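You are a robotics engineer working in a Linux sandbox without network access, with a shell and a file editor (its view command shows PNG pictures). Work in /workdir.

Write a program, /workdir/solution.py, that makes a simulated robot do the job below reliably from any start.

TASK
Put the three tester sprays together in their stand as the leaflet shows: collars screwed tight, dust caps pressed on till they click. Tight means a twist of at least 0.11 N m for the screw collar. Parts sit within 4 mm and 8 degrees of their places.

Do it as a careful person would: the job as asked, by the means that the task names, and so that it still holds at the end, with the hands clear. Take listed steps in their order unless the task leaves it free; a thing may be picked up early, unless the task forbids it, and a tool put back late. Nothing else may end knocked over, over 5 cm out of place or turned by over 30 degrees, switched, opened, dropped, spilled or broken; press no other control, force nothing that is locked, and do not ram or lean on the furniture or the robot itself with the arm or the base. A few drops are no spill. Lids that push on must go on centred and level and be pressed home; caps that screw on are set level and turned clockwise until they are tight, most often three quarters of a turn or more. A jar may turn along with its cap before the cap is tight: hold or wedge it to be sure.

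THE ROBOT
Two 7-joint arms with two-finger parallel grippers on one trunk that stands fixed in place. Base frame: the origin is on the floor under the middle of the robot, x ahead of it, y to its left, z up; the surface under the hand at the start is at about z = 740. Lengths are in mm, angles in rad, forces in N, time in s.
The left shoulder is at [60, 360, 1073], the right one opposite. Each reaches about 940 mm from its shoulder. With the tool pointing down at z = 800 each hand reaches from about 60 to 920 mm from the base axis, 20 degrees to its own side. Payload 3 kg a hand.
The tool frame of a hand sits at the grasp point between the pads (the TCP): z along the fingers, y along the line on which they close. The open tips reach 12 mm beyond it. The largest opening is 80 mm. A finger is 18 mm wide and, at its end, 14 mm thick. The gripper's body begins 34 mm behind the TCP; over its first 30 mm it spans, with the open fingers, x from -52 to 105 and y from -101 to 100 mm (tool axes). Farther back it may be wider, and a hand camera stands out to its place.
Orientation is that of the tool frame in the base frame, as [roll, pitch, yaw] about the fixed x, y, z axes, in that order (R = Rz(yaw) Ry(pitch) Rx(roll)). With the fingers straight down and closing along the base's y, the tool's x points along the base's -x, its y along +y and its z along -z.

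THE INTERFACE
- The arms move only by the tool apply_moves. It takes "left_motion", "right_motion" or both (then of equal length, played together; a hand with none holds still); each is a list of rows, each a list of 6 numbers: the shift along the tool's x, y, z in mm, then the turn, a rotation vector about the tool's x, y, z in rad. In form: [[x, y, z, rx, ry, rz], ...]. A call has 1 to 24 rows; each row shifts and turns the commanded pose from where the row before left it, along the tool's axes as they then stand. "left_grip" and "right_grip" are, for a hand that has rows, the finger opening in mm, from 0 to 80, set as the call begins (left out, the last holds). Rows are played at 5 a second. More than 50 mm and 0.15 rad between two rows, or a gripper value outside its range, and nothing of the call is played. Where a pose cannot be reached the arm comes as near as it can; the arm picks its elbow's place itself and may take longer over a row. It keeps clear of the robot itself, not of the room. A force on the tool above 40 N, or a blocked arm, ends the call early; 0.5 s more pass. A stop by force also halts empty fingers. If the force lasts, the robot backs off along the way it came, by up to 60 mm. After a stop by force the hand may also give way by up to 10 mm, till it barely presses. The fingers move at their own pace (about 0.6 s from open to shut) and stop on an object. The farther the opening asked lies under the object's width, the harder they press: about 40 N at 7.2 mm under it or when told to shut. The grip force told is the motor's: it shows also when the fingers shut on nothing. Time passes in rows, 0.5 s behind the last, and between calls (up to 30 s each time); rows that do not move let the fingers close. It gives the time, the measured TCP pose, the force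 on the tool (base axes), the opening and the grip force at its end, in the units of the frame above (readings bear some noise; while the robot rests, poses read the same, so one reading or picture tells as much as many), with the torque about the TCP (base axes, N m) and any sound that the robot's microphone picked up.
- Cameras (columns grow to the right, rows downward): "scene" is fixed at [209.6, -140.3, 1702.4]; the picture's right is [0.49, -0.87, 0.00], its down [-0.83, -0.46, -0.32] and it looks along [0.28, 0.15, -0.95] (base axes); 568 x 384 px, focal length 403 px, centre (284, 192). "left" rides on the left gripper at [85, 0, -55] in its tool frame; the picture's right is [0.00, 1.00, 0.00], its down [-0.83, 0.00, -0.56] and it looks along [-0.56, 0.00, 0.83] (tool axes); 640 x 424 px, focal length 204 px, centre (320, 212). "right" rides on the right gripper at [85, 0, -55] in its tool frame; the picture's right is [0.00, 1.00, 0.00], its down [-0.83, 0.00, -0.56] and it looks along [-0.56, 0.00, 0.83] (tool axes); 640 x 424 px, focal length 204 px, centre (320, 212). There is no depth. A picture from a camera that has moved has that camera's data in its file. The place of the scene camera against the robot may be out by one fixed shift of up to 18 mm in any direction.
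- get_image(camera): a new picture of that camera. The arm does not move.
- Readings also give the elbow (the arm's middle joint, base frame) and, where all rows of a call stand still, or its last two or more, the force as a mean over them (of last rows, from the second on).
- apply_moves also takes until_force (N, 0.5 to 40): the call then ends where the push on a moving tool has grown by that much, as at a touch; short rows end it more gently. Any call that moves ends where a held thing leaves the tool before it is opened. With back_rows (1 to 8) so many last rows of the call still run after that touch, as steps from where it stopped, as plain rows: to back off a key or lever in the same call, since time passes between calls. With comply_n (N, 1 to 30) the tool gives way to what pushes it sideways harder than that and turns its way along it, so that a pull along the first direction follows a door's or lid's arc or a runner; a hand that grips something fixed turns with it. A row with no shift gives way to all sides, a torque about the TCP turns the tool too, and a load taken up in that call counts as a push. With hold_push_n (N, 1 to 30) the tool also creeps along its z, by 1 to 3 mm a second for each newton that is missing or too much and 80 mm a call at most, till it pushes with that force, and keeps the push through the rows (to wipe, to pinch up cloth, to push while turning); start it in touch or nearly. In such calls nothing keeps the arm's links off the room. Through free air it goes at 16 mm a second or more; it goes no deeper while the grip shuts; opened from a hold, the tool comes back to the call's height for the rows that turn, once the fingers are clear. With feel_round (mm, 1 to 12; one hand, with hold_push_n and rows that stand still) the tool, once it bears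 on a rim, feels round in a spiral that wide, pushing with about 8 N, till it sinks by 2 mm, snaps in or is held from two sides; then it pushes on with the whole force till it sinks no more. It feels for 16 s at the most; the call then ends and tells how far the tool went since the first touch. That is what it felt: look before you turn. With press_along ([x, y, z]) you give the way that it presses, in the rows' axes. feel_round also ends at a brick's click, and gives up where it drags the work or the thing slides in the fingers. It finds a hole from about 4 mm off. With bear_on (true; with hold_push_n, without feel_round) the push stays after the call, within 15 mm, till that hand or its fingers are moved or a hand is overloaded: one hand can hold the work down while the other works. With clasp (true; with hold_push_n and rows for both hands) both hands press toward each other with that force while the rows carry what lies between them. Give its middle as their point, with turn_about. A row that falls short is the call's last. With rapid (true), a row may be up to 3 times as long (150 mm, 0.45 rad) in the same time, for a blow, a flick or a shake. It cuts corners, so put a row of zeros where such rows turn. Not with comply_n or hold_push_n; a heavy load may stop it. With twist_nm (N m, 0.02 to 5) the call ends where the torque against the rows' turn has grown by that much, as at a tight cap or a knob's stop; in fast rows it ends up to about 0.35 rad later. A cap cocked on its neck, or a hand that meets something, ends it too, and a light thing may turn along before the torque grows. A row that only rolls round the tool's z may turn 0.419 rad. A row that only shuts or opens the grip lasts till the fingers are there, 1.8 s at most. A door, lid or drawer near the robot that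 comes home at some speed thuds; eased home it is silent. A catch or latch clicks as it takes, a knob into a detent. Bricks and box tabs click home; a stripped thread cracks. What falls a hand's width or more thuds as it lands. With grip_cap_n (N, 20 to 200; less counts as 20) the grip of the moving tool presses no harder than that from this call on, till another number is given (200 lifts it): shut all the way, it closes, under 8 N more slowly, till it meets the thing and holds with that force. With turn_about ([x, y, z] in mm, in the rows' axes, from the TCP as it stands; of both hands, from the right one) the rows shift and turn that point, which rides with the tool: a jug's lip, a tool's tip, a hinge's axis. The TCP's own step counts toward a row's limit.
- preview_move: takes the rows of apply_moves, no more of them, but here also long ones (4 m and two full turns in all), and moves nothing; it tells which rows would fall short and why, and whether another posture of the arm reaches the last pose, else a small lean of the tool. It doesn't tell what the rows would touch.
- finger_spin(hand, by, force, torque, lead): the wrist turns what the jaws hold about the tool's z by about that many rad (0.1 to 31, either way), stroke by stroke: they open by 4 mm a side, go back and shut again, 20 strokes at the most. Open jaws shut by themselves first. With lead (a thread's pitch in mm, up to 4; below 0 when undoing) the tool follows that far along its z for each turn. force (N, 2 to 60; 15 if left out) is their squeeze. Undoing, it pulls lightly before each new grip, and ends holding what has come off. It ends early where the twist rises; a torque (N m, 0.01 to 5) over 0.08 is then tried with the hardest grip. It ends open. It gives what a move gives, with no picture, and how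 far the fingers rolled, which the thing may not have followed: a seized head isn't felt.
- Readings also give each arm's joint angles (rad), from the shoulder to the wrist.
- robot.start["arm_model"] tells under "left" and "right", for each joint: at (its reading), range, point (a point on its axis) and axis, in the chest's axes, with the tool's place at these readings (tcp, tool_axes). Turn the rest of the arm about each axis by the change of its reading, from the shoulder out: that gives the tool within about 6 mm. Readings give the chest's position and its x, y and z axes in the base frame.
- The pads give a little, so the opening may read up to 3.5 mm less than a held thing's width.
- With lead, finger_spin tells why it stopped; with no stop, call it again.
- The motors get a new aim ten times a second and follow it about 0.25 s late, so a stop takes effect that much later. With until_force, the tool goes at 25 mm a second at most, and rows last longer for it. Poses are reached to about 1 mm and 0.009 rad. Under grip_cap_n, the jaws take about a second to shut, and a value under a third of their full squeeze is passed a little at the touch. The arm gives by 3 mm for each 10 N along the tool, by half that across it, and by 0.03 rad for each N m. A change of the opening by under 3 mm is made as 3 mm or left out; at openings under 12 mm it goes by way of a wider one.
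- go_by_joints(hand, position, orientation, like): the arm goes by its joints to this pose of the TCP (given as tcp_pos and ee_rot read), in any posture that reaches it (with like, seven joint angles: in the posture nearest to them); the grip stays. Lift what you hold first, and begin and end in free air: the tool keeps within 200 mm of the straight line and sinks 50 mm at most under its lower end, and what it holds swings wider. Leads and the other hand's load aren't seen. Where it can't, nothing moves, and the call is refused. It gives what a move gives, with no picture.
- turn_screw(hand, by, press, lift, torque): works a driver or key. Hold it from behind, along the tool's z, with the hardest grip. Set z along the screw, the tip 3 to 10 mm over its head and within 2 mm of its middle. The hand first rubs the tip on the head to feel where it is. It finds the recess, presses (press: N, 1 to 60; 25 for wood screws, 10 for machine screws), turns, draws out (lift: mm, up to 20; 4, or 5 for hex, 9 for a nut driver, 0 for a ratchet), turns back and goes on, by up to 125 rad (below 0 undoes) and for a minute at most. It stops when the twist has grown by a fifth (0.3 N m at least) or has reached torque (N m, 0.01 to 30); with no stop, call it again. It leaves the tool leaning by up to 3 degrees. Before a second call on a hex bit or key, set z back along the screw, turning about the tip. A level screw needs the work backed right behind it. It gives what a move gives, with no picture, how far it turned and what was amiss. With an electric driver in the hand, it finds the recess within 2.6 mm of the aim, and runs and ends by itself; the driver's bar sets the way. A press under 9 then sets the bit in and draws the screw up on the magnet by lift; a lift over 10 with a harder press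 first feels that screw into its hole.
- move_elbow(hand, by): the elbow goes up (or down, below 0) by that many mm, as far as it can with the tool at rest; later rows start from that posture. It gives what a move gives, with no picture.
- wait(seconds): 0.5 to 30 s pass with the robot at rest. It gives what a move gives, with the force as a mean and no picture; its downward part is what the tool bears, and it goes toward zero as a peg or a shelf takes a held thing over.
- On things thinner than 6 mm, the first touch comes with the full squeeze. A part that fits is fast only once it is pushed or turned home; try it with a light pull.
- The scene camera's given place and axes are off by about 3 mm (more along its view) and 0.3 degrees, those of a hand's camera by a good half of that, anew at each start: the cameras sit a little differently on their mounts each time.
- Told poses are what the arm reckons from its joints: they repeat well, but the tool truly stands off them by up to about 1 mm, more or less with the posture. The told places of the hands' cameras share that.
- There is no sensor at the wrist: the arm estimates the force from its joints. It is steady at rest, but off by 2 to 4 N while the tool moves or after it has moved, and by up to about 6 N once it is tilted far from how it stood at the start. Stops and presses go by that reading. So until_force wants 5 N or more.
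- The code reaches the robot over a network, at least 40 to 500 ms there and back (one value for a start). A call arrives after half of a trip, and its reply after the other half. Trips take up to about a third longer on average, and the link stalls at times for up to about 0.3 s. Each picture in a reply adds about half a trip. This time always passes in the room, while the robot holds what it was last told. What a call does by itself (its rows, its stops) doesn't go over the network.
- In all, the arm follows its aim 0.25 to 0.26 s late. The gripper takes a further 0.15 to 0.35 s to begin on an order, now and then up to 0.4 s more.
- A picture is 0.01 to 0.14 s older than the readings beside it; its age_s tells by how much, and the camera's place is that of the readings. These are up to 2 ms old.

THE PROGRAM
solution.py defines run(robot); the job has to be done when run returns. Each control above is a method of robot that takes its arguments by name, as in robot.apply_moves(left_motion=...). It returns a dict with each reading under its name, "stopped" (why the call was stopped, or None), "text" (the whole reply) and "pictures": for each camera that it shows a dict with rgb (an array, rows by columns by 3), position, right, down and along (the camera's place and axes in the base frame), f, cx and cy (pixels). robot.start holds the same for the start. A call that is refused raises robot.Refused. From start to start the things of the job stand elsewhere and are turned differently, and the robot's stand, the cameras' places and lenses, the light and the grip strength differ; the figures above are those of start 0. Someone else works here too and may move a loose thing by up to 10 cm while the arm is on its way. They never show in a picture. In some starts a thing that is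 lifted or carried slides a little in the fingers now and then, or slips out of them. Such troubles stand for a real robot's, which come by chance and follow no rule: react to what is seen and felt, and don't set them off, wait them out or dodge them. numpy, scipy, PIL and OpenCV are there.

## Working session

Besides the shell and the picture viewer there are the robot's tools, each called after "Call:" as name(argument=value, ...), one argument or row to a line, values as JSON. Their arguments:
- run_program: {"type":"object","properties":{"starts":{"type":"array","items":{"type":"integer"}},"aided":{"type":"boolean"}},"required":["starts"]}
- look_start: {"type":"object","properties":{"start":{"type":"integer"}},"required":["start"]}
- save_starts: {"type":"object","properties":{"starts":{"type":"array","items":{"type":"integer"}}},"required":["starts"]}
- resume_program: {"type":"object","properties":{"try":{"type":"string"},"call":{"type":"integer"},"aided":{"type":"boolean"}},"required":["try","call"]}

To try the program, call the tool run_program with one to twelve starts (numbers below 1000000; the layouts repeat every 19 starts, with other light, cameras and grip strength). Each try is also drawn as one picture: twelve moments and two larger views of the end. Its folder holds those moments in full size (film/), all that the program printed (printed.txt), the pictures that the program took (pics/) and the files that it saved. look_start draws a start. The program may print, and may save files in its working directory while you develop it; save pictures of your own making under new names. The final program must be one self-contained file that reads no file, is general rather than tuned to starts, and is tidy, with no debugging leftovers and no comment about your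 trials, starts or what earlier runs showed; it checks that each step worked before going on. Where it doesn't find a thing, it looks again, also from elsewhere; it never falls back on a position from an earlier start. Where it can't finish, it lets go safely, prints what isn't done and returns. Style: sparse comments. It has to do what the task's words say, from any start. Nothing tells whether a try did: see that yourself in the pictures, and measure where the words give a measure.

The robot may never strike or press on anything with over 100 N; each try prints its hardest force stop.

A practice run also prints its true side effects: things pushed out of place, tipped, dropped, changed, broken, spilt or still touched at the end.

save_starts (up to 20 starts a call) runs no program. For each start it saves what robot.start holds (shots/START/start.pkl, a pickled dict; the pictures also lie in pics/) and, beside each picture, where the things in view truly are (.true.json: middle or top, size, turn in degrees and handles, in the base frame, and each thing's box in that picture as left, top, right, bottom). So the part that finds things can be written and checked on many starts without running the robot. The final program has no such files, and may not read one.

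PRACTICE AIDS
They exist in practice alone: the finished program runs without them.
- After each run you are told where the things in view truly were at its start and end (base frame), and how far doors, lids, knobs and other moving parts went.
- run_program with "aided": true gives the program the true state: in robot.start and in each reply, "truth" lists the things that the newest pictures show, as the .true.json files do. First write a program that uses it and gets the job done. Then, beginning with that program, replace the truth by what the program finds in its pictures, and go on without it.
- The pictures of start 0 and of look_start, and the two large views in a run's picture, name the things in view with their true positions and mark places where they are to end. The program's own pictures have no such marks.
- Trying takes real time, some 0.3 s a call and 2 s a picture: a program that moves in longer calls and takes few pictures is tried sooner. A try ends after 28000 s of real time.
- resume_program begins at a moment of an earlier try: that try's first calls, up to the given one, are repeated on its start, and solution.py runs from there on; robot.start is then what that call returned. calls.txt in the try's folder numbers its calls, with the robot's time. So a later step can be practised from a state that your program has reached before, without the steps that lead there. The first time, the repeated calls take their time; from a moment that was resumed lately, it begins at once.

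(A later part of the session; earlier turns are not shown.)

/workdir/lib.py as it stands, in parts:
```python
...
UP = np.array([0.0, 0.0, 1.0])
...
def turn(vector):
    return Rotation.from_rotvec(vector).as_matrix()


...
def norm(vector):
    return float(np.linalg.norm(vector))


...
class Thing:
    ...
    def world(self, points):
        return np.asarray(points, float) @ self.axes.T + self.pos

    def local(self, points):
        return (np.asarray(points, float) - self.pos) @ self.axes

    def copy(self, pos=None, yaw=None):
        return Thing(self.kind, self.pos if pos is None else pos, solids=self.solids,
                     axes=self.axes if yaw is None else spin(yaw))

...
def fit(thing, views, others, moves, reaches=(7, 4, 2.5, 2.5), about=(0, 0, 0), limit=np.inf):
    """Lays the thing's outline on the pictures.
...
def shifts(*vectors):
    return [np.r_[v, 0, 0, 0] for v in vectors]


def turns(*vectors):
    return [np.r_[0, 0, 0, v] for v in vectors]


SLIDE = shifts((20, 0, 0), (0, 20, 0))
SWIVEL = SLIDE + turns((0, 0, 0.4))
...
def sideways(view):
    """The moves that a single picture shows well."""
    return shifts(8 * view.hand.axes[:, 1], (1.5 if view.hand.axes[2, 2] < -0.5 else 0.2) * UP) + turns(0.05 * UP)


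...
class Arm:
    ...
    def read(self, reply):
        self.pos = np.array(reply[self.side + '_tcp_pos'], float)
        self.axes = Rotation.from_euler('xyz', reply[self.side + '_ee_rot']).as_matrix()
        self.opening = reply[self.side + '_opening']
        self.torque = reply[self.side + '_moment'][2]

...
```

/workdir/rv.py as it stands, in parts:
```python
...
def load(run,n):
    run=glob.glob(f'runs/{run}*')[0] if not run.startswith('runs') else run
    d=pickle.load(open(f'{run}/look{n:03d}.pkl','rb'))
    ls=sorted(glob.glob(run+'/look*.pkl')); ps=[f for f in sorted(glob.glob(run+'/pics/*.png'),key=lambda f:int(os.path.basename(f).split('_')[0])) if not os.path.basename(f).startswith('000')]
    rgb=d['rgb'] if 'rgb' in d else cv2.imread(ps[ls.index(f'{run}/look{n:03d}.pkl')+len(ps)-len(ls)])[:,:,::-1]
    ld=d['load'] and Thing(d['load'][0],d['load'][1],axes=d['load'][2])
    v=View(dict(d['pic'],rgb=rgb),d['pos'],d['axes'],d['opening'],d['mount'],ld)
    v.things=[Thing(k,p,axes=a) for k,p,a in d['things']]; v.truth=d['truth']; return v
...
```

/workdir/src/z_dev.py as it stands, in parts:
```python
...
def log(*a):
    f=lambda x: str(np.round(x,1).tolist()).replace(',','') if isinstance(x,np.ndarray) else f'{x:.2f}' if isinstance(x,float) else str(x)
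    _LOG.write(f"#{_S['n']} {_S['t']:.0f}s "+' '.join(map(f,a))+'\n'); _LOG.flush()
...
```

```bash
cd /workdir && export OMP_NUM_THREADS=1 && cat > sg.py <<'E'
from rv import *
import re
for d in sorted(glob.glob('runs/0[23]*_start*')):
    if int(d[5:8])<28: continue
    L=open(d+'/log.txt').read().split('\n')
    k=[i for i,l in enumerate(L) if 'PLACE sign' in l]
    if not k: continue
    ns=[int(l.split()[0][1:]) for l in L[k[-1]:] if 'locate sign' in l]
    if not ns: continue
    out=d[5:]
    try: vs=[load(d,n) for n in ns[:2]]
    except Exception as e: print(d,'x'); continue
    for views in (vs[:1],vs):
        v=views[0]
        s=[t for t in v.things if t.kind=='sign'][0]; others=[t for t in v.things if t is not s]
        near=np.array([90*np.sign(s.local(v.hand.pos)[0]),0,0])
        res=[]
        for up in (0,0.04):
            t=s.copy(); t.axes=turn(s.axes[:,1]*up*np.sign(near[0]))@t.axes; t.pos=s.world(near)-t.axes@near
            m=fit(t,views,others,sideways(v)[:1]+shifts(1.0*UP,1.0*s.axes[:,0])+turns(0.02*UP,0.03*s.axes[:,1]),about=near,limit=4)
            res.append('far %+.1f near %+.1f n%d %.2f m%.0f'%(t.world(-near)[2]-750,t.world(near)[2]-750,m.points,m.share,m.merit))
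        out+=' | '+' ; '.join(res)
    print(out,[t['tilt'] for t in v.truth if t['name']=='tester sign'] if v.truth else '')
E
python3 sg.py
```

```text
034_start41 | far +0.5 near +0.3 n119 0.99 m97 ; far +2.0 near +0.3 n115 0.96 m92 | far +4.0 near +4.0 n228 0.95 m119 ; far +4.0 near +4.0 n228 0.95 m118 [0]
034_start43 | far +1.2 near +4.0 n112 0.93 m33 ; far +1.1 near +0.6 n110 0.92 m32 | far -2.1 near -1.9 n226 0.97 m89 ; far -2.0 near -1.9 n226 0.97 m88 [0]
034_start44 | far +25.5 near +4.0 n104 0.87 m15 ; far +32.7 near +4.0 n99 0.82 m18 | far +1.7 near +2.3 n230 0.96 m69 ; far +1.8 near +2.2 n231 0.96 m68 [0]
034_start45 | far +1.5 near +0.3 n115 0.96 m87 ; far +1.9 near +0.1 n115 0.97 m88 | far +0.9 near +1.2 n190 0.79 m105 ; far +0.9 near +1.1 n191 0.80 m105 [0]
034_start46 | far +25.5 near +4.0 n100 0.83 m55 ; far +32.7 near +4.0 n98 0.82 m56 | far +2.3 near +3.4 n234 0.97 m73 ; far +2.4 near +3.3 n234 0.97 m73 [0]
034_start48 | far +25.6 near +4.0 n100 0.83 m45 ; far +32.7 near +4.0 n96 0.80 m46 | far +0.6 near +0.8 n238 0.99 m100 ; far +0.6 near +0.8 n238 0.99 m100 [0]
034_start49 | far +25.5 near +4.0 n98 0.82 m37 ; far +32.7 near +4.0 n94 0.78 m39 | far +25.5 near +4.0 n98 0.82 m37 ; far +32.7 near +4.0 n94 0.78 m39 [0]
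034_start50 | far +0.9 near +4.0 n119 0.99 m68 ; far +1.0 near +4.0 n118 0.98 m66 | far +0.9 near +0.4 n233 0.97 m86 ; far +1.1 near +0.4 n233 0.97 m86 [0]
035_start42 | far +25.5 near +4.0 n100 0.83 m37 ; far +26.6 near +4.0 n95 0.79 m34 | far +2.0 near -0.6 n225 0.95 m101 ; far +2.2 near -0.7 n225 0.95 m102 [0]
035_start47 | far +25.5 near +4.0 n101 0.84 m57 ; far +26.9 near +4.0 n99 0.82 m56 | far +0.7 near +0.2 n238 0.99 m99 ; far +0.8 near +0.2 n239 1.00 m101 [0]
035_start49 | far +25.5 near +4.0 n100 0.83 m37 ; far +30.2 near +4.0 n99 0.82 m40 | far +25.5 near +4.0 n100 0.83 m37 ; far +30.2 near +4.0 n99 0.82 m40 [0]
035_start51 | far +25.5 near +4.0 n102 0.85 m42 ; far +30.9 near +4.0 n99 0.82 m40 | far -0.4 near -0.0 n236 0.98 m111 ; far -0.4 near -0.0 n235 0.98 m110 [0]
035_start52 | far +20.2 near +4.0 n106 0.88 m71 ; far +17.4 near +4.0 n109 0.91 m72 | far +0.7 near -0.6 n235 0.99 m117 ; far +0.8 near -0.7 n235 0.99 m118 [0]
035_start53 | far +2.2 near +0.8 n113 0.94 m55 ; far +29.1 near +0.4 n102 0.86 m66 | far +3.6 near +3.0 n228 0.95 m87 ; far +3.7 near +2.9 n228 0.95 m87 [0]
035_start54 | far +25.5 near +4.0 n106 0.88 m72 ; far +11.4 near +4.0 n114 0.95 m65 | far +4.7 near -1.6 n234 0.97 m125 ; far +4.8 near -1.7 n233 0.97 m125 [3]
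035_start55 | far +25.5 near +4.0 n100 0.83 m17 ; far +32.7 near +4.0 n92 0.77 m19 | far +3.7 near +3.6 n224 0.93 m70 ; far +3.7 near +4.0 n229 0.95 m64 [0]
035_start56 | far +25.5 near +4.0 n100 0.83 m28 ; far +32.7 near +4.0 n94 0.78 m29 | far +0.4 near +1.2 n229 0.95 m84 ; far +0.5 near +1.1 n230 0.96 m81 [0]
035_start57 | far +2.7 near +4.0 n113 0.94 m33 ; far +32.7 near +4.0 n99 0.82 m43 | far +2.7 near +4.0 n113 0.94 m33 ; far +32.7 near +4.0 n99 0.82 m43 [0]
035_start58 | far +1.9 near +0.4 n119 0.99 m95 ; far +2.0 near +0.2 n118 0.98 m94 | far -4.7 near -4.0 n196 0.95 m126 ; far -4.6 near -4.0 n196 0.95 m126 [0]
035_start59 | far +25.5 near +4.0 n99 0.82 m48 ; far +32.7 near +4.0 n94 0.78 m46 | far +1.4 near +1.2 n234 0.97 m90 ; far +1.4 near +1.1 n234 0.97 m90 [0]
```

```bash
cd /workdir && export OMP_NUM_THREADS=1 && cat > sg.py <<'E'
from rv import *
import re
for d in sorted(glob.glob('runs/0[23]*_start*')):
    if int(d[5:8])<20: continue
    L=open(d+'/log.txt').read().split('\n')
    k=[i for i,l in enumerate(L) if 'PLACE sign' in l]
    if not k: continue
    ns=[int(l.split()[0][1:]) for l in L[k[-1]:] if 'locate cap' in l]
    if not ns: continue
    out=d[5:]
    try: v=load(d,ns[0])
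    except Exception as e: print(d,'x'); continue
    s=[t for t in v.things if t.kind=='sign'][0]; others=[t for t in v.things if t is not s]
    st=[t for t in v.things if t.kind=='stand'][0]
    for sw in (0.002,0.01):
        t=s.copy(yaw=st.yaw)
        m=fit(t,[v],others,SLIDE+shifts(2*UP)+turns(sw*UP,0.03*s.axes[:,1]),limit=4)
        out+=' | rise %+.1f n%d %.2f'%(180*t.axes[2,0],m.points,m.share)
    st2=st.copy(); m=fit(st2,[v],[t for t in v.things if t is not st],SWIVEL,limit=4)
    t=s.copy(yaw=st2.yaw)
    m=fit(t,[v],others,SLIDE+shifts(2*UP)+turns(0.002*UP,0.03*s.axes[:,1]),limit=4)
    out+=' | rise %+.1f n%d %.2f dyaw %.1f'%(180*t.axes[2,0],m.points,m.share,math.degrees(st2.yaw-st.yaw))
    print(out,[t['tilt'] for t in v.truth if t['name']=='tester sign'] if v.truth else '')
E
python3 sg.py
```

```text
022_start10 | rise +1.3 n118 0.98 | rise +2.6 n115 0.96 | rise +0.8 n118 0.98 dyaw 0.1 [0]
022_start16 | rise +0.9 n120 1.00 | rise +0.8 n120 1.00 | rise +0.6 n120 1.00 dyaw 0.1 [0]
022_start19 | rise +2.4 n21 0.81 | rise +2.2 n21 0.81 | rise +0.9 n24 0.89 dyaw -0.4 [0]
022_start23 | rise +1.6 n120 1.00 | rise -0.9 n118 0.98 | rise -0.0 n119 0.99 dyaw 0.3 [0]
022_start24 | rise +1.6 n120 1.00 | rise +0.0 n120 1.00 | rise +1.6 n120 1.00 dyaw -0.0 [0]
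022_start26 | rise +0.5 n120 1.00 | rise +0.4 n120 1.00 | rise +1.6 n120 1.00 dyaw -0.2 [0]
022_start29 | rise +0.5 n119 0.99 | rise +0.3 n118 0.98 | rise +1.0 n118 0.98 dyaw -0.1 [0]
022_start30 | rise +0.6 n19 0.76 | rise +0.6 n18 0.72 | rise -0.1 n19 0.76 dyaw -0.2 [0]
022_start8 | rise +0.7 n120 1.00 | rise +1.0 n120 1.00 | rise +0.6 n120 1.00 dyaw 0.0 [0]
022_start9 | rise +18.6 n94 0.95 | rise +5.5 n119 0.99 | rise -2.1 n120 1.00 dyaw 3.6 [0]
023_start31 | rise +2.9 n62 0.93 | rise -0.1 n102 1.00 | rise +1.1 n119 0.99 dyaw 0.2 
023_start32 | rise +3.1 n119 0.99 | rise -2.8 n119 0.99 | rise +1.0 n120 1.00 dyaw 0.4 
023_start33 | rise +2.5 n120 1.00 | rise -2.3 n120 1.00 | rise -0.3 n120 1.00 dyaw 0.5 
023_start34 | rise -0.3 n120 1.00 | rise +0.2 n120 1.00 | rise -0.7 n120 1.00 dyaw 0.1 
023_start35 | rise +0.1 n120 1.00 | rise -1.5 n120 1.00 | rise +0.5 n120 1.00 dyaw -0.1 
023_start36 | rise -0.2 n120 1.00 | rise +1.1 n120 1.00 | rise +0.3 n120 1.00 dyaw -0.1 
023_start38 | rise +2.1 n17 0.68 | rise +1.8 n17 0.68 | rise -0.3 n17 0.71 dyaw -0.6 
023_start39 | rise -1.5 n120 1.00 | rise -2.4 n120 1.00 | rise +0.2 n120 1.00 dyaw -0.3 
023_start40 | rise +0.7 n119 0.99 | rise +0.3 n76 0.93 | rise -0.7 n119 0.99 dyaw 0.2 
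024_start34 | rise +1.6 n120 1.00 | rise +1.2 n120 1.00 | rise -0.9 n120 1.00 dyaw 0.4 
024_start36 | rise +1.0 n119 0.99 | rise -1.5 n120 1.00 | rise +0.6 n119 0.99 dyaw 0.1 
024_start37 | rise +2.5 n120 1.00 | rise +0.5 n120 1.00 | rise +0.4 n120 1.00 dyaw 0.4 
024_start40 | rise +3.7 n119 0.99 | rise -1.0 n114 1.00 | rise -0.2 n120 1.00 dyaw 0.7 
034_start41 | rise +1.6 n119 0.99 | rise -0.0 n99 1.00 | rise +0.3 n120 1.00 dyaw 0.2 [0]
034_start43 | rise +2.9 n120 1.00 | rise +1.6 n120 1.00 | rise -0.3 n120 1.00 dyaw 0.5 [0]
034_start44 | rise +3.3 n120 1.00 | rise +1.9 n120 1.00 | rise +1.1 n120 1.00 dyaw 0.4 [0]
034_start45 | rise +2.4 n95 0.79 | rise +0.6 n92 0.81 | rise -0.0 n97 0.81 dyaw 0.4 [0]
034_start46 | rise +2.2 n119 0.99 | rise -1.7 n120 1.00 | rise +0.3 n120 1.00 dyaw 0.3 [0]
034_start48 | rise +2.1 n119 0.99 | rise -0.3 n120 1.00 | rise +1.1 n119 0.99 dyaw 0.2 [0]
034_start49 | rise -1.0 n19 1.00 | rise -0.8 n19 1.00 | rise +0.3 n19 0.83 dyaw 0.3 [0]
034_start50 | rise -0.8 n119 0.99 | rise -0.3 n85 1.00 | rise -1.1 n119 0.99 dyaw 0.0 [0]
035_start42 | rise +2.0 n120 1.00 | rise +1.1 n120 1.00 | rise +2.0 n120 1.00 dyaw -0.0 [0]
035_start47 | rise +0.5 n120 1.00 | rise -2.2 n120 1.00 | rise -0.5 n120 1.00 dyaw 0.2 [0]
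035_start49 | rise +2.5 n22 1.00 | rise +2.4 n22 1.00 | rise -1.1 n23 1.00 dyaw -0.9 [0]
035_start51 | rise +1.1 n120 1.00 | rise -0.9 n120 1.00 | rise +0.8 n120 1.00 dyaw 0.1 [0]
035_start52 | rise +1.8 n120 1.00 | rise -0.5 n120 1.00 | rise +0.1 n120 1.00 dyaw 0.3 [0]
035_start53 | rise +0.9 n120 1.00 | rise -1.1 n114 1.00 | rise -0.3 n120 1.00 dyaw 0.2 [0]
035_start54 | rise -6.0 n120 1.00 | rise -9.8 n120 1.00 | rise -4.8 n120 1.00 dyaw -0.2 [3]
035_start55 | rise +2.2 n119 0.99 | rise -0.7 n120 1.00 | rise +0.2 n120 1.00 dyaw 0.3 [0]
035_start56 | rise +0.9 n120 1.00 | rise -0.4 n120 1.00 | rise +1.0 n120 1.00 dyaw -0.0 [0]
035_start57 | rise +4.1 n20 0.77 | rise +3.6 n20 0.77 | rise +1.1 n19 0.79 dyaw -0.7 [0]
035_start58 | rise +3.1 n120 1.00 | rise -0.9 n120 1.00 | rise +1.1 n119 0.99 dyaw 0.3 [0]
035_start59 | rise +0.7 n120 1.00 | rise -1.5 n120 1.00 | rise +0.5 n120 1.00 dyaw 0.0 [0]
```

```bash
cd /workdir && sed -n 110,430p src/e_plan.py
```

```text
    """The poses in which the arm can hold the thing where it is, with their costs."""
    kind, part = thing.kind, PARTS[thing.kind]
    count, slant = (4, 0.4) if part.symmetry == math.pi else (36 if part.symmetry or placing else 72, 0.1)
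    cloud = cloud[np.linalg.norm(cloud[:, :2] - thing.pos[:2], axis=1) < 420]
    lift = max(part.stroke + 20, TABLE + 70 - thing.pos[2]) if placing or not thing.fallen else 100
    rated = []
    for twist, laps in itertools.product(np.arange(count) * 2 * math.pi / count, (-1, 0, 1)):
        line = thing.axes @ spin(twist)[:, 1]
        pose = grasp_pose(thing, heading(line) + 2 * math.pi * laps, pitch, hold)
        facing = pose.yaw - arm.bearing(thing.pos)
        top = pose.shifted(lift * UP)
        if abs(line[2]) > slant or abs(facing) > 3.8 or part.width(twist) > 60 or \
                not (arm.reaches(pose) and arm.reaches(top)):
            continue
        gap = gaps(arm, pose, (free_width if placing else open_width)(thing, twist), cloud)
        if placing and kind == 'sign':
            gap[:FINGER_BOXES] += 8
        if gap[:FINGER_BOXES].min() > 1.5 and gap[FINGER_BOXES:].min() > 3.5:
            stretch = max(0, 60 - arm.posture(top)[2])
            rated.append((crowding(gap) + 0.8 * abs(facing) + 0.06 * stretch, pose))
    return rated


def rate_pitches(grasp):
    """The pitches at which a load can be set down, with their costs.

    A fallen collar or cap need not be quite upright, as it rights itself; at worst it is laid on its side."""
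    thing = grasp.thing
    if not thing.fallen or PARTS[thing.kind].symmetry:
        return [(0, round(grasp.pitch, 3))] * (-1.45 < grasp.pitch < 0.9)
    rated = []
    for pitch in np.radians((-60, -50, -35, -20, 0, 20, 28)):
        tilt = abs(wrap(pitch - grasp.pitch))
        if tilt < (0.6 if thing.kind == 'collar' else 0.4):
            rated.append((10 * tilt, pitch))
        elif abs(tilt - math.pi / 2) < 0.37 and -0.9 < pitch < 0.4:
            rated.append((40, pitch))
    return rated


def turned_right(goal, yaw):
    symmetry = PARTS[goal.kind].symmetry
    matters = goal.seated and symmetry or goal.kind == 'pump holder'
    return not matters or abs(wrap(yaw - goal.yaw, symmetry if goal.seated else 2 * math.pi)) < 0.1


def wrong_turn_cost(goal, yaw):
    """A pump's nozzle should face the front if it can; other parts must fit their seats."""
    return 0 if turned_right(goal, yaw) else 12 if goal.kind == 'pump' else math.inf


class Scene:
    """What is known to stand on the table."""

    def __init__(self, arms):
        self.arms, self.things, self.clutter = arms, [], np.zeros((0, 3))
        # Where the holders stood before the robot moved them.
        self.homes = {}

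    def all(self, *kinds):
        return [thing for thing in self.things if thing.kind in kinds]

    def loose(self, *kinds):
        return [thing for thing in self.all(*kinds) if not thing.seated]

    def one(self, kind):
        return self.all(kind)[0]

    def riders(self, thing):
        return [other for other in self.things if other.base is thing]

    def relocate(self, thing, to):
        for rider in self.riders(thing):
            rider.pos, rider.axes = to.world(thing.local(rider.pos)), to.axes @ thing.axes.T @ rider.axes
        thing.pos, thing.axes = to.pos, to.axes

    def cloud(self, without=(), extra=()):
        return np.vstack([self.clutter] + [t.skin() for t in [*self.things, *extra] if t not in without])

    def stack(self, place):
        return [t for t in self.things if t.seated and norm(t.pos[:2] - place[:2]) < 12]

    def seat(self, kind, index):
        """The part as it is to stand in its place."""
        stand = self.one('stand')
        place = stand.world(SLOT if kind == 'sign' else POCKETS[index] + SEAT_HEIGHTS.get(kind, 0) * UP)
        goal = Thing(kind, place, stand.yaw)
        goal.base, goal.index = stand, index
        return goal

    def open_seats(self, kind):
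        """The seats that are ready for a part of the kind."""
        if not self.all('stand'):
            return []
        if kind in COLOURS or kind == 'sign':
            return [self.seat(kind, COLOURS.index(kind) if kind in COLOURS else 0)]
        seats = [self.seat(kind, index) for index in range(3)] if kind in SEAT_HEIGHTS else []
        return [seat for seat in seats if len(self.stack(seat.pos)) == 1 + list(SEAT_HEIGHTS).index(kind)]

    def open_holes(self):
        """A pump as it would stand in each empty hole of its holder."""
        holes = []
        for holder, place in itertools.product(self.all('pump holder'), RACK):
            hole = Thing('pump', holder.world(place), holder.yaw)
            hole.base = holder
            if all(norm(hole.pos - pump.pos) > 9 for pump in self.riders(holder)):
                holes.append(hole)
        return holes

    def settle(self, thing):
        """Notes it if the thing stands in a seat."""
        for seat in self.open_seats(thing.kind):
            if norm((thing.pos - seat.pos) * [1, 1, 0.4]) < 5 and not thing.fallen:
                for under in self.stack(seat.pos):
                    under.solids = [solid for solid in under.solids if solid.tone != 'mouth']
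                thing.base, thing.index = seat.base, seat.index

    def sprays(self):
        return [self.seat(kind, index) for index, tone in enumerate(COLOURS) for kind in (tone, 'collar', 'cap')]

    def plan(self, thing, goal, pitches=None, without=()):
        """The best arm and poses to take the thing to the goal, or None."""
        pitches, best = pitches or (STEEP_LEANS if thing.fallen else PARTS[thing.kind].pitches), None
        without = [thing, *self.riders(thing), *without]
        here, there = self.cloud(without), self.cloud(without + self.stack(goal.pos))
        places = functools.lru_cache(None)(lambda arm, pitch: rate_poses(arm, goal, pitch, there, placing=True))
        for pitch, arm in itertools.product(pitches, self.arms):
            base = 0.2 * abs(pitch - pitches[0]) + 3 * (pitch != pitches[0]) + 1.5 * arm.parked
            if base > cost_of(best):
                continue
            options = []
            for pick_cost, pick in rate_poses(arm, thing, math.radians(pitch), here):
                grasp = Grasp(thing, pick.pos, pick.axes)
                options += [(base + pick_cost + lean_cost + place_cost + 0.3 * abs(place.yaw - pick.yaw)
                             + wrong_turn_cost(goal, place.yaw + grasp.twist), pick, place)
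                            for lean_cost, lean in rate_pitches(grasp) for place_cost, place in places(arm, lean)]
            for cost, pick, place in sorted(options, key=lambda option: option[0])[:30]:
                if cost < cost_of(best) and arm.swings(pick, place):
                    best = Plan(cost, arm, thing, goal, pick, place)
        return best

    def plan_place(self, arm, goal):
        """The best yaw at which the arm can bring what it holds to the goal, or None."""
        grasp = arm.grasp
        cloud = self.cloud([grasp.thing, *self.riders(grasp.thing), *self.stack(goal.pos)])
        rated = [(cost + wrong_turn_cost(goal, pose.yaw + grasp.twist) + 0.3 * abs(pose.yaw - arm.aim.yaw)
                  + 30 * (not arm.swings(arm.aim.shifted(-30 * UP), pose)), pose.yaw)
                 for cost, pose in rate_poses(arm, goal, grasp.pitch, cloud, placing=True)]
        cost, yaw = min(rated, default=(math.inf, None))
        return yaw if cost < math.inf else None

    def free_turn(self, arm, pose, opening):
        """The widest span of yaws about the pose through which the hand can turn: (lowest, highest)."""
        cloud = self.cloud(self.stack(pose.pos))
        cloud = cloud[np.linalg.norm(cloud - pose.pos, axis=1) < 300]
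        ends = []
        for step in (-0.1, 0.1):
            turned = Pose(pose.pos, pose.yaw + step)
            while arm.posture(turned)[3] > 0.25 and gaps(arm, turned, opening, cloud).min() > 3:
                turned = Pose(pose.pos, turned.yaw + step)
            ends.append(turned.yaw - step)
        return ends

    def behind(self, places):
        way = places[..., :2] - self.one('stand').pos[:2]
        return (way[..., 0] > 30) & (abs(way[..., 1]) < 190)

    def awkward(self, thing):
        """Whether the thing lies behind the stand, or will be hard to take from above once the sprays stand."""
        cloud = self.cloud([thing, *self.loose(*COLOURS)], self.sprays())
        return self.behind(thing.pos) or \
            all(cost > EASY for arm in self.arms for cost, _ in rate_poses(arm, thing, 0, cloud))

    def free_spots(self, thing, count, without=()):
        """The thing as it could stand on bare table near the robot, best first."""
        places = spots(range(300, 640, 15), range(-390, 391, 15))
        cloud = self.cloud([thing, *without], self.sprays() * (not thing.fallen) + list(self.homes.values()))
        low, tall = (cKDTree(part[:, :2]).query(places)[0] for part in (cloud, cloud[cloud[:, 2] > TABLE + 48]))
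        room = np.minimum(low, tall - 45) * ~self.behind(places)
        merit = np.where(room > 42, room.clip(max=70), -np.inf) - 0.05 * np.linalg.norm(places - [520, 0], axis=1)
        found = []
        while len(found) < count and merit.max() > -np.inf:
            place = places[merit.argmax()]
            found.append(Thing(thing.kind, [*place, TABLE], heading(thing.axes[:, 1])))
            merit[np.linalg.norm(places - place, axis=1) < 100] = -np.inf
        return found

    def bare_pose(self, arm):
        """The nearest pose in which the arm stands its load on bare table."""
        grasp, here = arm.grasp, arm.aim
        load, cloud = grasp.load_at(here.pos, here.axes), self.cloud([grasp.thing, *self.riders(grasp.thing)])
        places = sorted(self.free_spots(grasp.thing, 5), key=lambda spot: norm(spot.pos - load.pos))
        poses = [grasp.pose_for([*load.pos[:2], TABLE], here.yaw)] + \
            [grasp.pose_for(spot.pos, here.yaw + swing) for spot in places for swing in (0, 0.8, -0.8, 1.6, -1.6)]
        for pose in poses:
            if arm.reaches(pose) and gaps(arm, pose, arm.opening + 9, cloud).min() > 3 and \
                    load_gap(grasp.load_at(pose.pos, pose.axes), cloud) > 4:
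                return pose
        return poses[min(1, len(poses) - 1)]

    def plan_aside(self, thing, without=()):
        """A plan that takes the thing from a tight or distant place to one from which it reaches its seat."""
        if thing.fallen and thing.kind in HOLDS:
            return self.plan_upright(thing, without) or self.plan_lay(thing, without)
        bottle = thing.kind in COLOURS
        seat = self.seat(thing.kind, COLOURS.index(thing.kind) if bottle else 1)
        for spot in self.free_spots(thing, 6):
            if cost_of(self.plan(spot, seat, without=[thing])) < EASY:
                plan = self.plan(thing, spot, LEANS if bottle else FINE_LEANS, without)
                if plan or abs(spot.pos[1]) < 150:
                    return plan
        return None

    def plan_upright(self, thing, without=()):
        """A plan that stands a fallen bottle on the table, or a fallen pump in its seat."""
        if thing.kind == 'pump':
            goals = self.open_seats('pump')[:1]
        else:
            cloud, goals = self.cloud([thing, *without]), self.free_spots(thing, 4, without)
            if not any(rate_poses(arm, thing, pitch, cloud) for arm in self.arms for pitch in np.radians(STEEP_LEANS)):
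                return None
            goals = [goal.copy(yaw=yaw) for goal in goals for yaw in (0, math.pi / 4)]
        plans = (self.plan(thing, goal, without=without) for goal in goals)
        return next((plan for plan in plans if cost_of(plan) < 3 * EASY), None)

    def plan_lay(self, thing, without=()):
        """A plan that takes a fallen bottle or pump by any hold and lays it where it can be stood up."""
        without = [thing, *without]
        cloud = self.cloud(without)
        picks = [(cost + 0.1 * abs(pitch), arm, pick)
                 for arm, pitch, hold in itertools.product(self.arms, STEEP_LEANS, HOLDS[thing.kind])
                 for cost, pick in rate_poses(arm, thing, math.radians(pitch), cloud, hold=hold)]
        swings = np.radians((0, 45, -45, 90, -90, 135, -135, 180))
        for spot, swing in itertools.product(self.free_spots(thing, 4, without), swings):
            for cost, arm, pick in sorted(picks, key=lambda option: option[0])[:12]:
                grasp = Grasp(thing, pick.pos, pick.axes)
                place = Pose(spot.pos, pick.yaw + swing, wrap(grasp.pitch + math.pi / 2, math.pi))
                load = grasp.load_at(place.pos, place.axes)
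                shift = np.r_[(spot.pos - load.skin().mean(0))[:2], TABLE - load.skin()[:, 2].min()]
                place, load = place.shifted(shift), load.copy(load.pos + shift)
                if load_gap(load, cloud) < 12:
                    break
                if arm.reaches(place) and arm.swings(pick, place) and \
                        gaps(arm, place.shifted(2 * UP), 62, cloud).min() > 5:
                    if self.plan_upright(load, without):
                        return Plan(cost, arm, thing, load, pick, place)
                    break
        return None

    def plan_room(self, thing):
        """A plan that sets the pump holder down where it no longer keeps the hand from the thing, or None."""
        holder = self.one('pump holder')
        along = [holder, *self.riders(holder)]
        freed = norm(thing.pos - holder.pos) < 220 and self.plan_aside(thing, along)
        if cost_of(freed) > (3 if thing.fallen else 2) * EASY:
            return None
        others = self.cloud(along, [freed.goal])
        for shift in sorted(spots(range(-300, 121, 20), range(-440, 201, 20)), key=norm):
            spot = holder.copy(holder.pos + [*shift, 0])
            if norm(spot.pos - freed.goal.pos) < 190 or load_gap(spot, others) < 12:
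                continue
            filled = np.vstack([spot.skin(), spot.skin() + 30 * UP])
            if gaps(freed.arm, freed.pick, 55, filled).min() > 14:
                plan = self.plan(holder, spot)
                if cost_of(plan) < 2 * EASY:
                    return plan
        return None

    def plan_drag(self, bottle):
        """How two fingertips slide a fallen bottle to where it can be taken: arm, poses, the bottle there; or None."""
        over = np.r_[bottle.world(48 * UP)[:2], bottle.skin()[:, 2].max() + 12]
        cloud, yaw = self.cloud([bottle]), wrap(heading(bottle.axes[:, 2]), math.pi)
        if over[2] > TABLE + 70:
            return None
        room = min(load_gap(bottle, cloud) - 3, 5)
        steps = sorted(itertools.product((0, 1, -1), repeat=3), key=norm)[1:19]
        queue = [(arm, yaw + flip, [(0, 0, 0)]) for arm in self.arms for flip in (0, math.pi, -math.pi)]
        tried = set()
        for arm, first_yaw, nodes in itertools.islice(queue, 12000):
            poses = [Pose(over + spin(yaw) @ [15 * x, 15 * y, 0], first_yaw + 0.15 * swing) for x, y, swing in nodes]
            swing = spin(poses[-1].yaw - first_yaw)
            moved = Thing(bottle.kind, poses[-1].pos + swing @ (bottle.pos - over), axes=swing @ bottle.axes)
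            gap = load_gap(moved, cloud)
            if gap < room or not arm.reaches(poses[-1].shifted(50 * UP)) or gaps(arm, poses[-1], 45, cloud).min() < 4:
                continue
            if gap > 15 and len(nodes) > 2 and not any(np.mod(nodes[-1], 2)) and self.plan_aside(moved, [bottle]):
                return arm, poses, moved
            for step in steps:
                node = tuple(np.add(nodes[-1], step))
                if (arm, first_yaw, node) not in tried:
                    tried.add((arm, first_yaw, node))
                    queue.append((arm, first_yaw, nodes + [node]))
        return None

    def plan_push(self):
        """An arm and two poses that push the sign's holder just far enough from the sprays to take the sign."""
        sign, holder, stand = self.one('sign'), self.one('sign holder'), self.one('stand')
        cloud, home = self.cloud([sign, holder]), self.homes['sign holder']
        ahead = sign.yaw + math.pi / 2 + math.pi * (sign.local(stand.pos)[1] < 0)
        options = itertools.product(range(0, 45, 4), np.radians(range(-24, 25, 6)))
        options = sorted(options, key=lambda option: option[0] + 80 * abs(option[1]))
        for limit, (shift, swing) in itertools.product((EASY + 3, 1.5 * EASY), options):
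            moved = sign.copy(sign.pos - spin(ahead) @ [shift, 0, 0], sign.yaw + swing)
            under = holder.copy(holder.pos + moved.pos - sign.pos, holder.yaw + swing)
            if norm(under.pos - home.pos) > 40 or abs(wrap(under.yaw - home.yaw, math.pi)) > 0.43 or \
                    shift < 45 * abs(swing) or load_gap(under, cloud) < 4:
                continue
            if cost_of(self.plan(moved, self.seat('sign', 0), (-72,), [sign, holder])) > limit:
                continue
            for pitch, arm in itertools.product(np.radians((0, 10, 20, 28)), self.arms):
                yaw = wrap(ahead)
                tip = Pose((0, 0, 0), yaw, pitch).axes @ [9.5, 0, 12]
                start = Pose(holder.pos + spin(yaw) @ [14, 0, 0] + 13 * UP - tip, yaw, pitch)
                end = Pose(under.pos + spin(yaw + swing) @ ([8, 0, 13] - tip @ spin(yaw)), yaw + swing, pitch)
                if all(arm.reaches(pose) and gaps(arm, pose, 60, cloud)[FINGER_BOXES:].min() > 6
                       for pose in (start, end)):
                    return arm, start, end
        return None
```

```bash
cd /workdir && cat > py.py <<'E'
import pickle,glob,numpy as np
for d in sorted(glob.glob('runs/03[45]_start*')):
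    H={}
    for f in sorted(glob.glob(d+'/look*.pkl')):
        T=pickle.load(open(f,'rb'))['truth'] or []
        st=[t for t in T if t['name']=='tester stand']
        if not st: continue
        st=st[0]; y=np.radians(st['yaw'])
        for t in T:
            if t['name']=='mist pump' and abs(t['centre'][2]-829)<4:
                u=(np.array(t['centre'])-st['centre'])[:2]@[np.cos(y),np.sin(y)]
                if abs(u)<100 and np.linalg.norm((np.array(t['centre'])-st['centre'])[:2])<90:
                    k=round(u/78); v=int((t['yaw']-st['yaw']+180)%360-180)
                    if not H.get(k) or abs(H[k][-1]-v)>1: H.setdefault(k,[]).append(v)
    print(d[5:],[H.get(k) for k in (-1,0,1)])
E
python3 py.py; ls v | head -50
```

```text
034_start41 [[-1], [2, 4], [1, 6]]
034_start42 [[0], [-1], [-1]]
034_start43 [[0], [1], [1]]
034_start44 [[1, 4], [-1, -3], [1, -1]]
034_start45 [[1, 3], [0], [2]]
034_start46 [[0], [0], [0]]
034_start47 [[0, 4], [-1, -5], [0]]
034_start48 [[0, -2], [0], [1, 3]]
034_start49 [[0], [1], [1, -3]]
034_start50 [[-1], [-1, 1], [0, -3]]
035_start42 [[0], [-1], [-1, 2]]
035_start47 [[1], [-1], [0]]
035_start49 [[1], [1, 5], [1]]
035_start51 [[0, 6], [-1, 1], [0, -8]]
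035_start52 [[-1, 2], [-1, 3], [-1, 2]]
035_start53 [[0, -2], [0], [2, 0]]
035_start54 [[0], [-1, 1], [1, 3]]
035_start55 [[48, 52], [-14, -12], [-14]]
035_start56 [[0, 5], [0], [0, 2]]
035_start57 [[0], [0], [0, 2]]
035_start58 [[1], [0], [0, 3]]
035_start59 [[0], [0, -25], [0, 3]]
a.png
a0.png
a1.png
a10.png
b.png
m0.png
m1.png
m2.png
s54.png
```

```bash
cd /workdir && grep -E "PICK|TROUBLE|SURVEY|EXAMINE|SET_DOWN|DRAG" runs/035_start55/log.txt | cut -c1-150; grep -E "locate pump holder|inhand pump" runs/035_start55/log.txt | cut -c1-170 | head -20; python3 - <<'E'
import pickle,glob
for f in sorted(glob.glob('runs/035_start55/look*.pkl'))[:3]:
    print([(t['name'],t['centre'],t['yaw']) for t in pickle.load(open(f,'rb'))['truth'] if 'pump' in t['name'] or 'stand' in t['name']])
E
```

```text
#0 0s SURVEY  real 0
#14 21s PICK collar left cost 15 at [838.   9. 740.] yaw -185 pitch -24 to [510.  90. 740.] spot real 138
#29 72s PICK pump holder left cost 0 at [719. 192. 740.] yaw -1 pitch 0 to [759. 392. 740.] spot real 276
#37 114s TROUBLE in place the left arm was stopped: stopped in row 6 (left hand): the held thing left the tool; the commanded pose is now the measured
#40 118s SURVEY  real 317
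#53 138s PICK pump holder left cost 2 at [733. 242. 740.] yaw 0 pitch 0 to [719. 192. 740.] spot real 368
#69 178s PICK pump holder left cost 0 at [718. 192. 740.] yaw -1 pitch 0 to [758. 392. 740.] spot real 452
#85 224s PICK cap left cost 6 at [839. 184. 740.] yaw -15 pitch 5 to [510. 210. 740.] spot real 510
#101 246s PICK pump holder left cost 0 at [758. 392. 740.] yaw -1 pitch 0 to [718. 192. 740.] spot real 545
#116 267s PICK green right cost 5 at [ 670. -156.  740.] yaw 68 pitch 0 to [737.  24. 750.] seat real 583
#134 299s PICK purple right cost 1 at [ 649. -252.  740.] yaw -15 pitch 0 to [ 615. -165.  740.] spot real 637
#149 322s PICK purple left cost 5 at [ 615. -164.  740.] yaw -15 pitch 0 to [736. 102. 750.] seat real 674
#167 357s PICK orange right cost 3 at [513. -49. 740.] yaw 1 pitch 0 to [739. -55. 750.] seat real 738
#185 390s PICK pump left cost 6 at [669. 192. 754.] yaw -1 pitch 0 to [734. 103. 760.] seat real 797
#202 426s PICK pump left cost 6 at [717. 191. 754.] yaw -21 pitch 0 to [738.  23. 760.] seat real 851
#219 457s PICK pump left cost 13 at [764. 190. 754.] yaw -21 pitch 10 to [739. -55. 760.] seat real 903
#236 488s PICK collar left cost 0 at [510.  90. 740.] yaw -30 pitch 0 to [736. 102. 863.] seat real 953
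#300 598s PICK collar left cost 1 at [571. 152. 740.] yaw -15 pitch 0 to [738.  23. 863.] seat real 1221
#339 684s PICK collar left cost 6 at [591. 239. 740.] yaw -65 pitch 0 to [739. -54. 863.] seat real 1429
#406 792s PICK cap left cost 0 at [510. 210. 740.] yaw -20 pitch 0 to [736. 102. 874.] seat real 1707
#427 827s PICK cap left cost 1 at [ 515. -186.  740.] yaw -65 pitch 0 to [738.  23. 874.] seat real 1769
#443 857s PICK cap right cost 2 at [ 540. -128.  740.] yaw 25 pitch 0 to [739. -54. 874.] seat real 1825
#542 978s PICK sign right cost 12 at [611.  -4. 750.] yaw -99 pitch -72 to [697.  23. 750.] seat real 2067
#31 104s   locate pump holder 1 True n 120 sh 0.71 0.72 d [0.9 -1.8] 0.2 at [719.4 190.5 740.0] TRUE[-0.4 1.5 0.0] dyaw 0.6 tilt 0
#33 107s   locate pump holder 2 True n 161 sh 0.53 0.44 d [-0.4 0.6] 0.5 at [719.0 191.1 740.0] TRUE[0.0 0.9 0.0] dyaw 0.1 tilt 0
#56 160s   locate pump holder 1 True n 119 sh 0.70 0.71 d [1.0 -1.7] 0.1 at [734.2 240.5 740.0] TRUE[-0.2 1.5 0.0] dyaw 0.8 tilt 0
#58 163s   locate pump holder 2 True n 180 sh 0.59 0.48 d [-0.3 0.1] 0.2 at [733.9 240.7 740.0] TRUE[0.1 1.3 0.0] dyaw 0.6 tilt 0
#63 170s   inhand pump holder n dfoot [0.3 -0.0 -3.6] dpitch 0.0 before TRUE[-0.1 0.9 0.7] dya after TRUE[0.2 0.8 -2.8] dyaw 0.9 tilt 1
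#65 172s   inhand pump holder n dfoot [0.0 0.0 0.0] dpitch 0.0 before TRUE[0.8 0.9 -3.3] dya after TRUE[0.8 0.9 -3.3] dyaw 0.9 tilt 1
#69 178s   locate pump holder 1 True n 80 sh 0.62 0.63 d [0.0 1.2] 0.9 at [718.0 193.1 740.0] TRUE[1.0 -0.1 0.0] dyaw 0.0 tilt 0
#71 205s   locate pump holder 1 True n 115 sh 0.68 0.68 d [0.7 -0.3] -0.0 at [718.6 191.7 740.0] TRUE[0.4 1.3 0.0] dyaw 0.9 tilt 0
#73 209s   locate pump holder 2 True n 164 sh 0.54 0.47 d [-0.2 0.5] 0.8 at [718.5 192.1 740.0] TRUE[0.5 0.9 0.0] dyaw 0.2 tilt 0
#79 217s   inhand pump holder n dfoot [0.6 -0.0 -3.8] dpitch 0.0 before TRUE[-0.1 0.6 -0.0] dy after TRUE[0.5 0.6 -3.9] dyaw 0.1 tilt 0
#81 219s   inhand pump holder n dfoot [0.0 0.0 0.0] dpitch 0.0 before TRUE[1.4 -0.1 -3.9] dy after TRUE[1.4 -0.1 -3.9] dyaw 0.1 tilt 0
#85 224s   locate pump holder 1 True n 87 sh 0.68 0.69 d [-0.0 -0.1] 0.5 at [758.1 391.5 740.0] TRUE[0.9 0.5 0.0] dyaw -0.4 tilt 0
#103 250s   locate pump holder 1 True n 128 sh 0.76 0.76 d [0.9 -1.2] -0.3 at [759.0 390.4 740.0] TRUE[0.0 1.6 0.0] dyaw 0.4 tilt 0
#105 253s   locate pump holder 2 True n 188 sh 0.62 0.50 d [-0.8 0.2] 0.0 at [758.2 390.7 740.0] TRUE[0.8 1.3 0.0] dyaw 0.4 tilt 0
#110 261s   inhand pump holder n dfoot [0.2 -0.0 -3.8] dpitch 0.0 before TRUE[0.4 1.0 -0.1] dya after TRUE[0.6 1.0 -3.9] dyaw 0.0 tilt 1
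#112 262s   inhand pump holder n dfoot [0.0 0.0 0.0] dpitch 0.0 before TRUE[1.0 0.6 -3.3] dya after TRUE[1.0 0.6 -3.3] dyaw 0.0 tilt 1
#116 267s   locate pump holder 1 True n 73 sh 0.58 0.59 d [0.0 1.2] 0.8 at [716.5 192.5 740.0] TRUE[1.5 -0.5 0.0] dyaw -0.8 tilt 0
#196 412s   inhand pump n dfoot [0.0 0.0 0.0] dpitch 0.0 before TRUE[-0.2 -0.2 0.2] dy after TRUE[-0.2 -0.2 0.2] dyaw 47.4 tilt 0
#198 416s   inhand pump n dfoot [0.0 0.0 0.0] dpitch 0.0 before TRUE[-0.8 -0.7 0.3] dy after TRUE[-0.8 -0.7 0.3] dyaw 47.8 tilt 0
#212 442s   inhand pump n dfoot [0.0 0.0 0.0] dpitch 0.0 before TRUE[-1.0 -1.4 -0.6] d after TRUE[-1.0 -1.4 -0.6] dyaw -14.4 tilt 0
[('tester stand', [725.0, 23.0, 758.0], -89.0), ('mist pump', [671.0, 192.0, 823.0], -90.0), ('mist pump', [719.0, 192.0, 823.0], -90.0), ('mist pump', [767.0, 192.0, 823.0], -90.0)]
[('tester stand', [725.0, 23.0, 758.0], -89.0), ('mist pump', [671.0, 192.0, 823.0], -90.0), ('mist pump', [719.0, 192.0, 823.0], -90.0), ('mist pump', [767.0, 192.0, 823.0], -90.0)]
[('tester stand', [725.0, 23.0, 758.0], -89.0), ('mist pump', [671.0, 192.0, 823.0], -90.0), ('mist pump', [719.0, 192.0, 823.0], -90.0), ('mist pump', [767.0, 192.0, 823.0], -90.0), ('pump holder', [719.0, 192.0, 801.0], -90.0)]
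```

```bash
cd /workdir && export OMP_NUM_THREADS=1 && cat > lf.py <<'E'
from rv import *
best=[]
for d in ('runs/035_start54','runs/035_start55','runs/035_start58','runs/034_start44'):
    for f in sorted(glob.glob(d+'/look*.pkl')):
        p=pickle.load(open(f,'rb'))
        for k,pos,ax in p['things']:
            if k=='leaflet':
                c=pos+ax@[0,57,134]; w=c-p['pic']['position']; r=np.linalg.norm(w)
                best.append((w@p['pic']['along']/r/r*(w/r@ax@[0,.9,-.42]),d,int(f[-7:-4])))
best.sort(reverse=True); print(best[:6])
ims=[load(d,n).rgb.astype(np.uint8) for _,d,n in best[:12:3]]
cv2.imwrite('v/a.png',cv2.resize(np.vstack([np.hstack(ims[:2]),np.hstack(ims[2:])]),None,fx=1.5,fy=1.5,interpolation=cv2.INTER_CUBIC)[::-1,::-1,::-1])
E
python3 lf.py
```

```text
[(np.float64(0.0031520557125713023), 'runs/035_start58', 17), (np.float64(0.003145095679956944), 'runs/035_start55', 16), (np.float64(0.002847713683775775), 'runs/035_start58', 19), (np.float64(0.0026464520512698366), 'runs/034_start44', 33), (np.float64(0.0025124403871457784), 'runs/035_start54', 126), (np.float64(0.00250928805210849), 'runs/035_start54', 337)]
```

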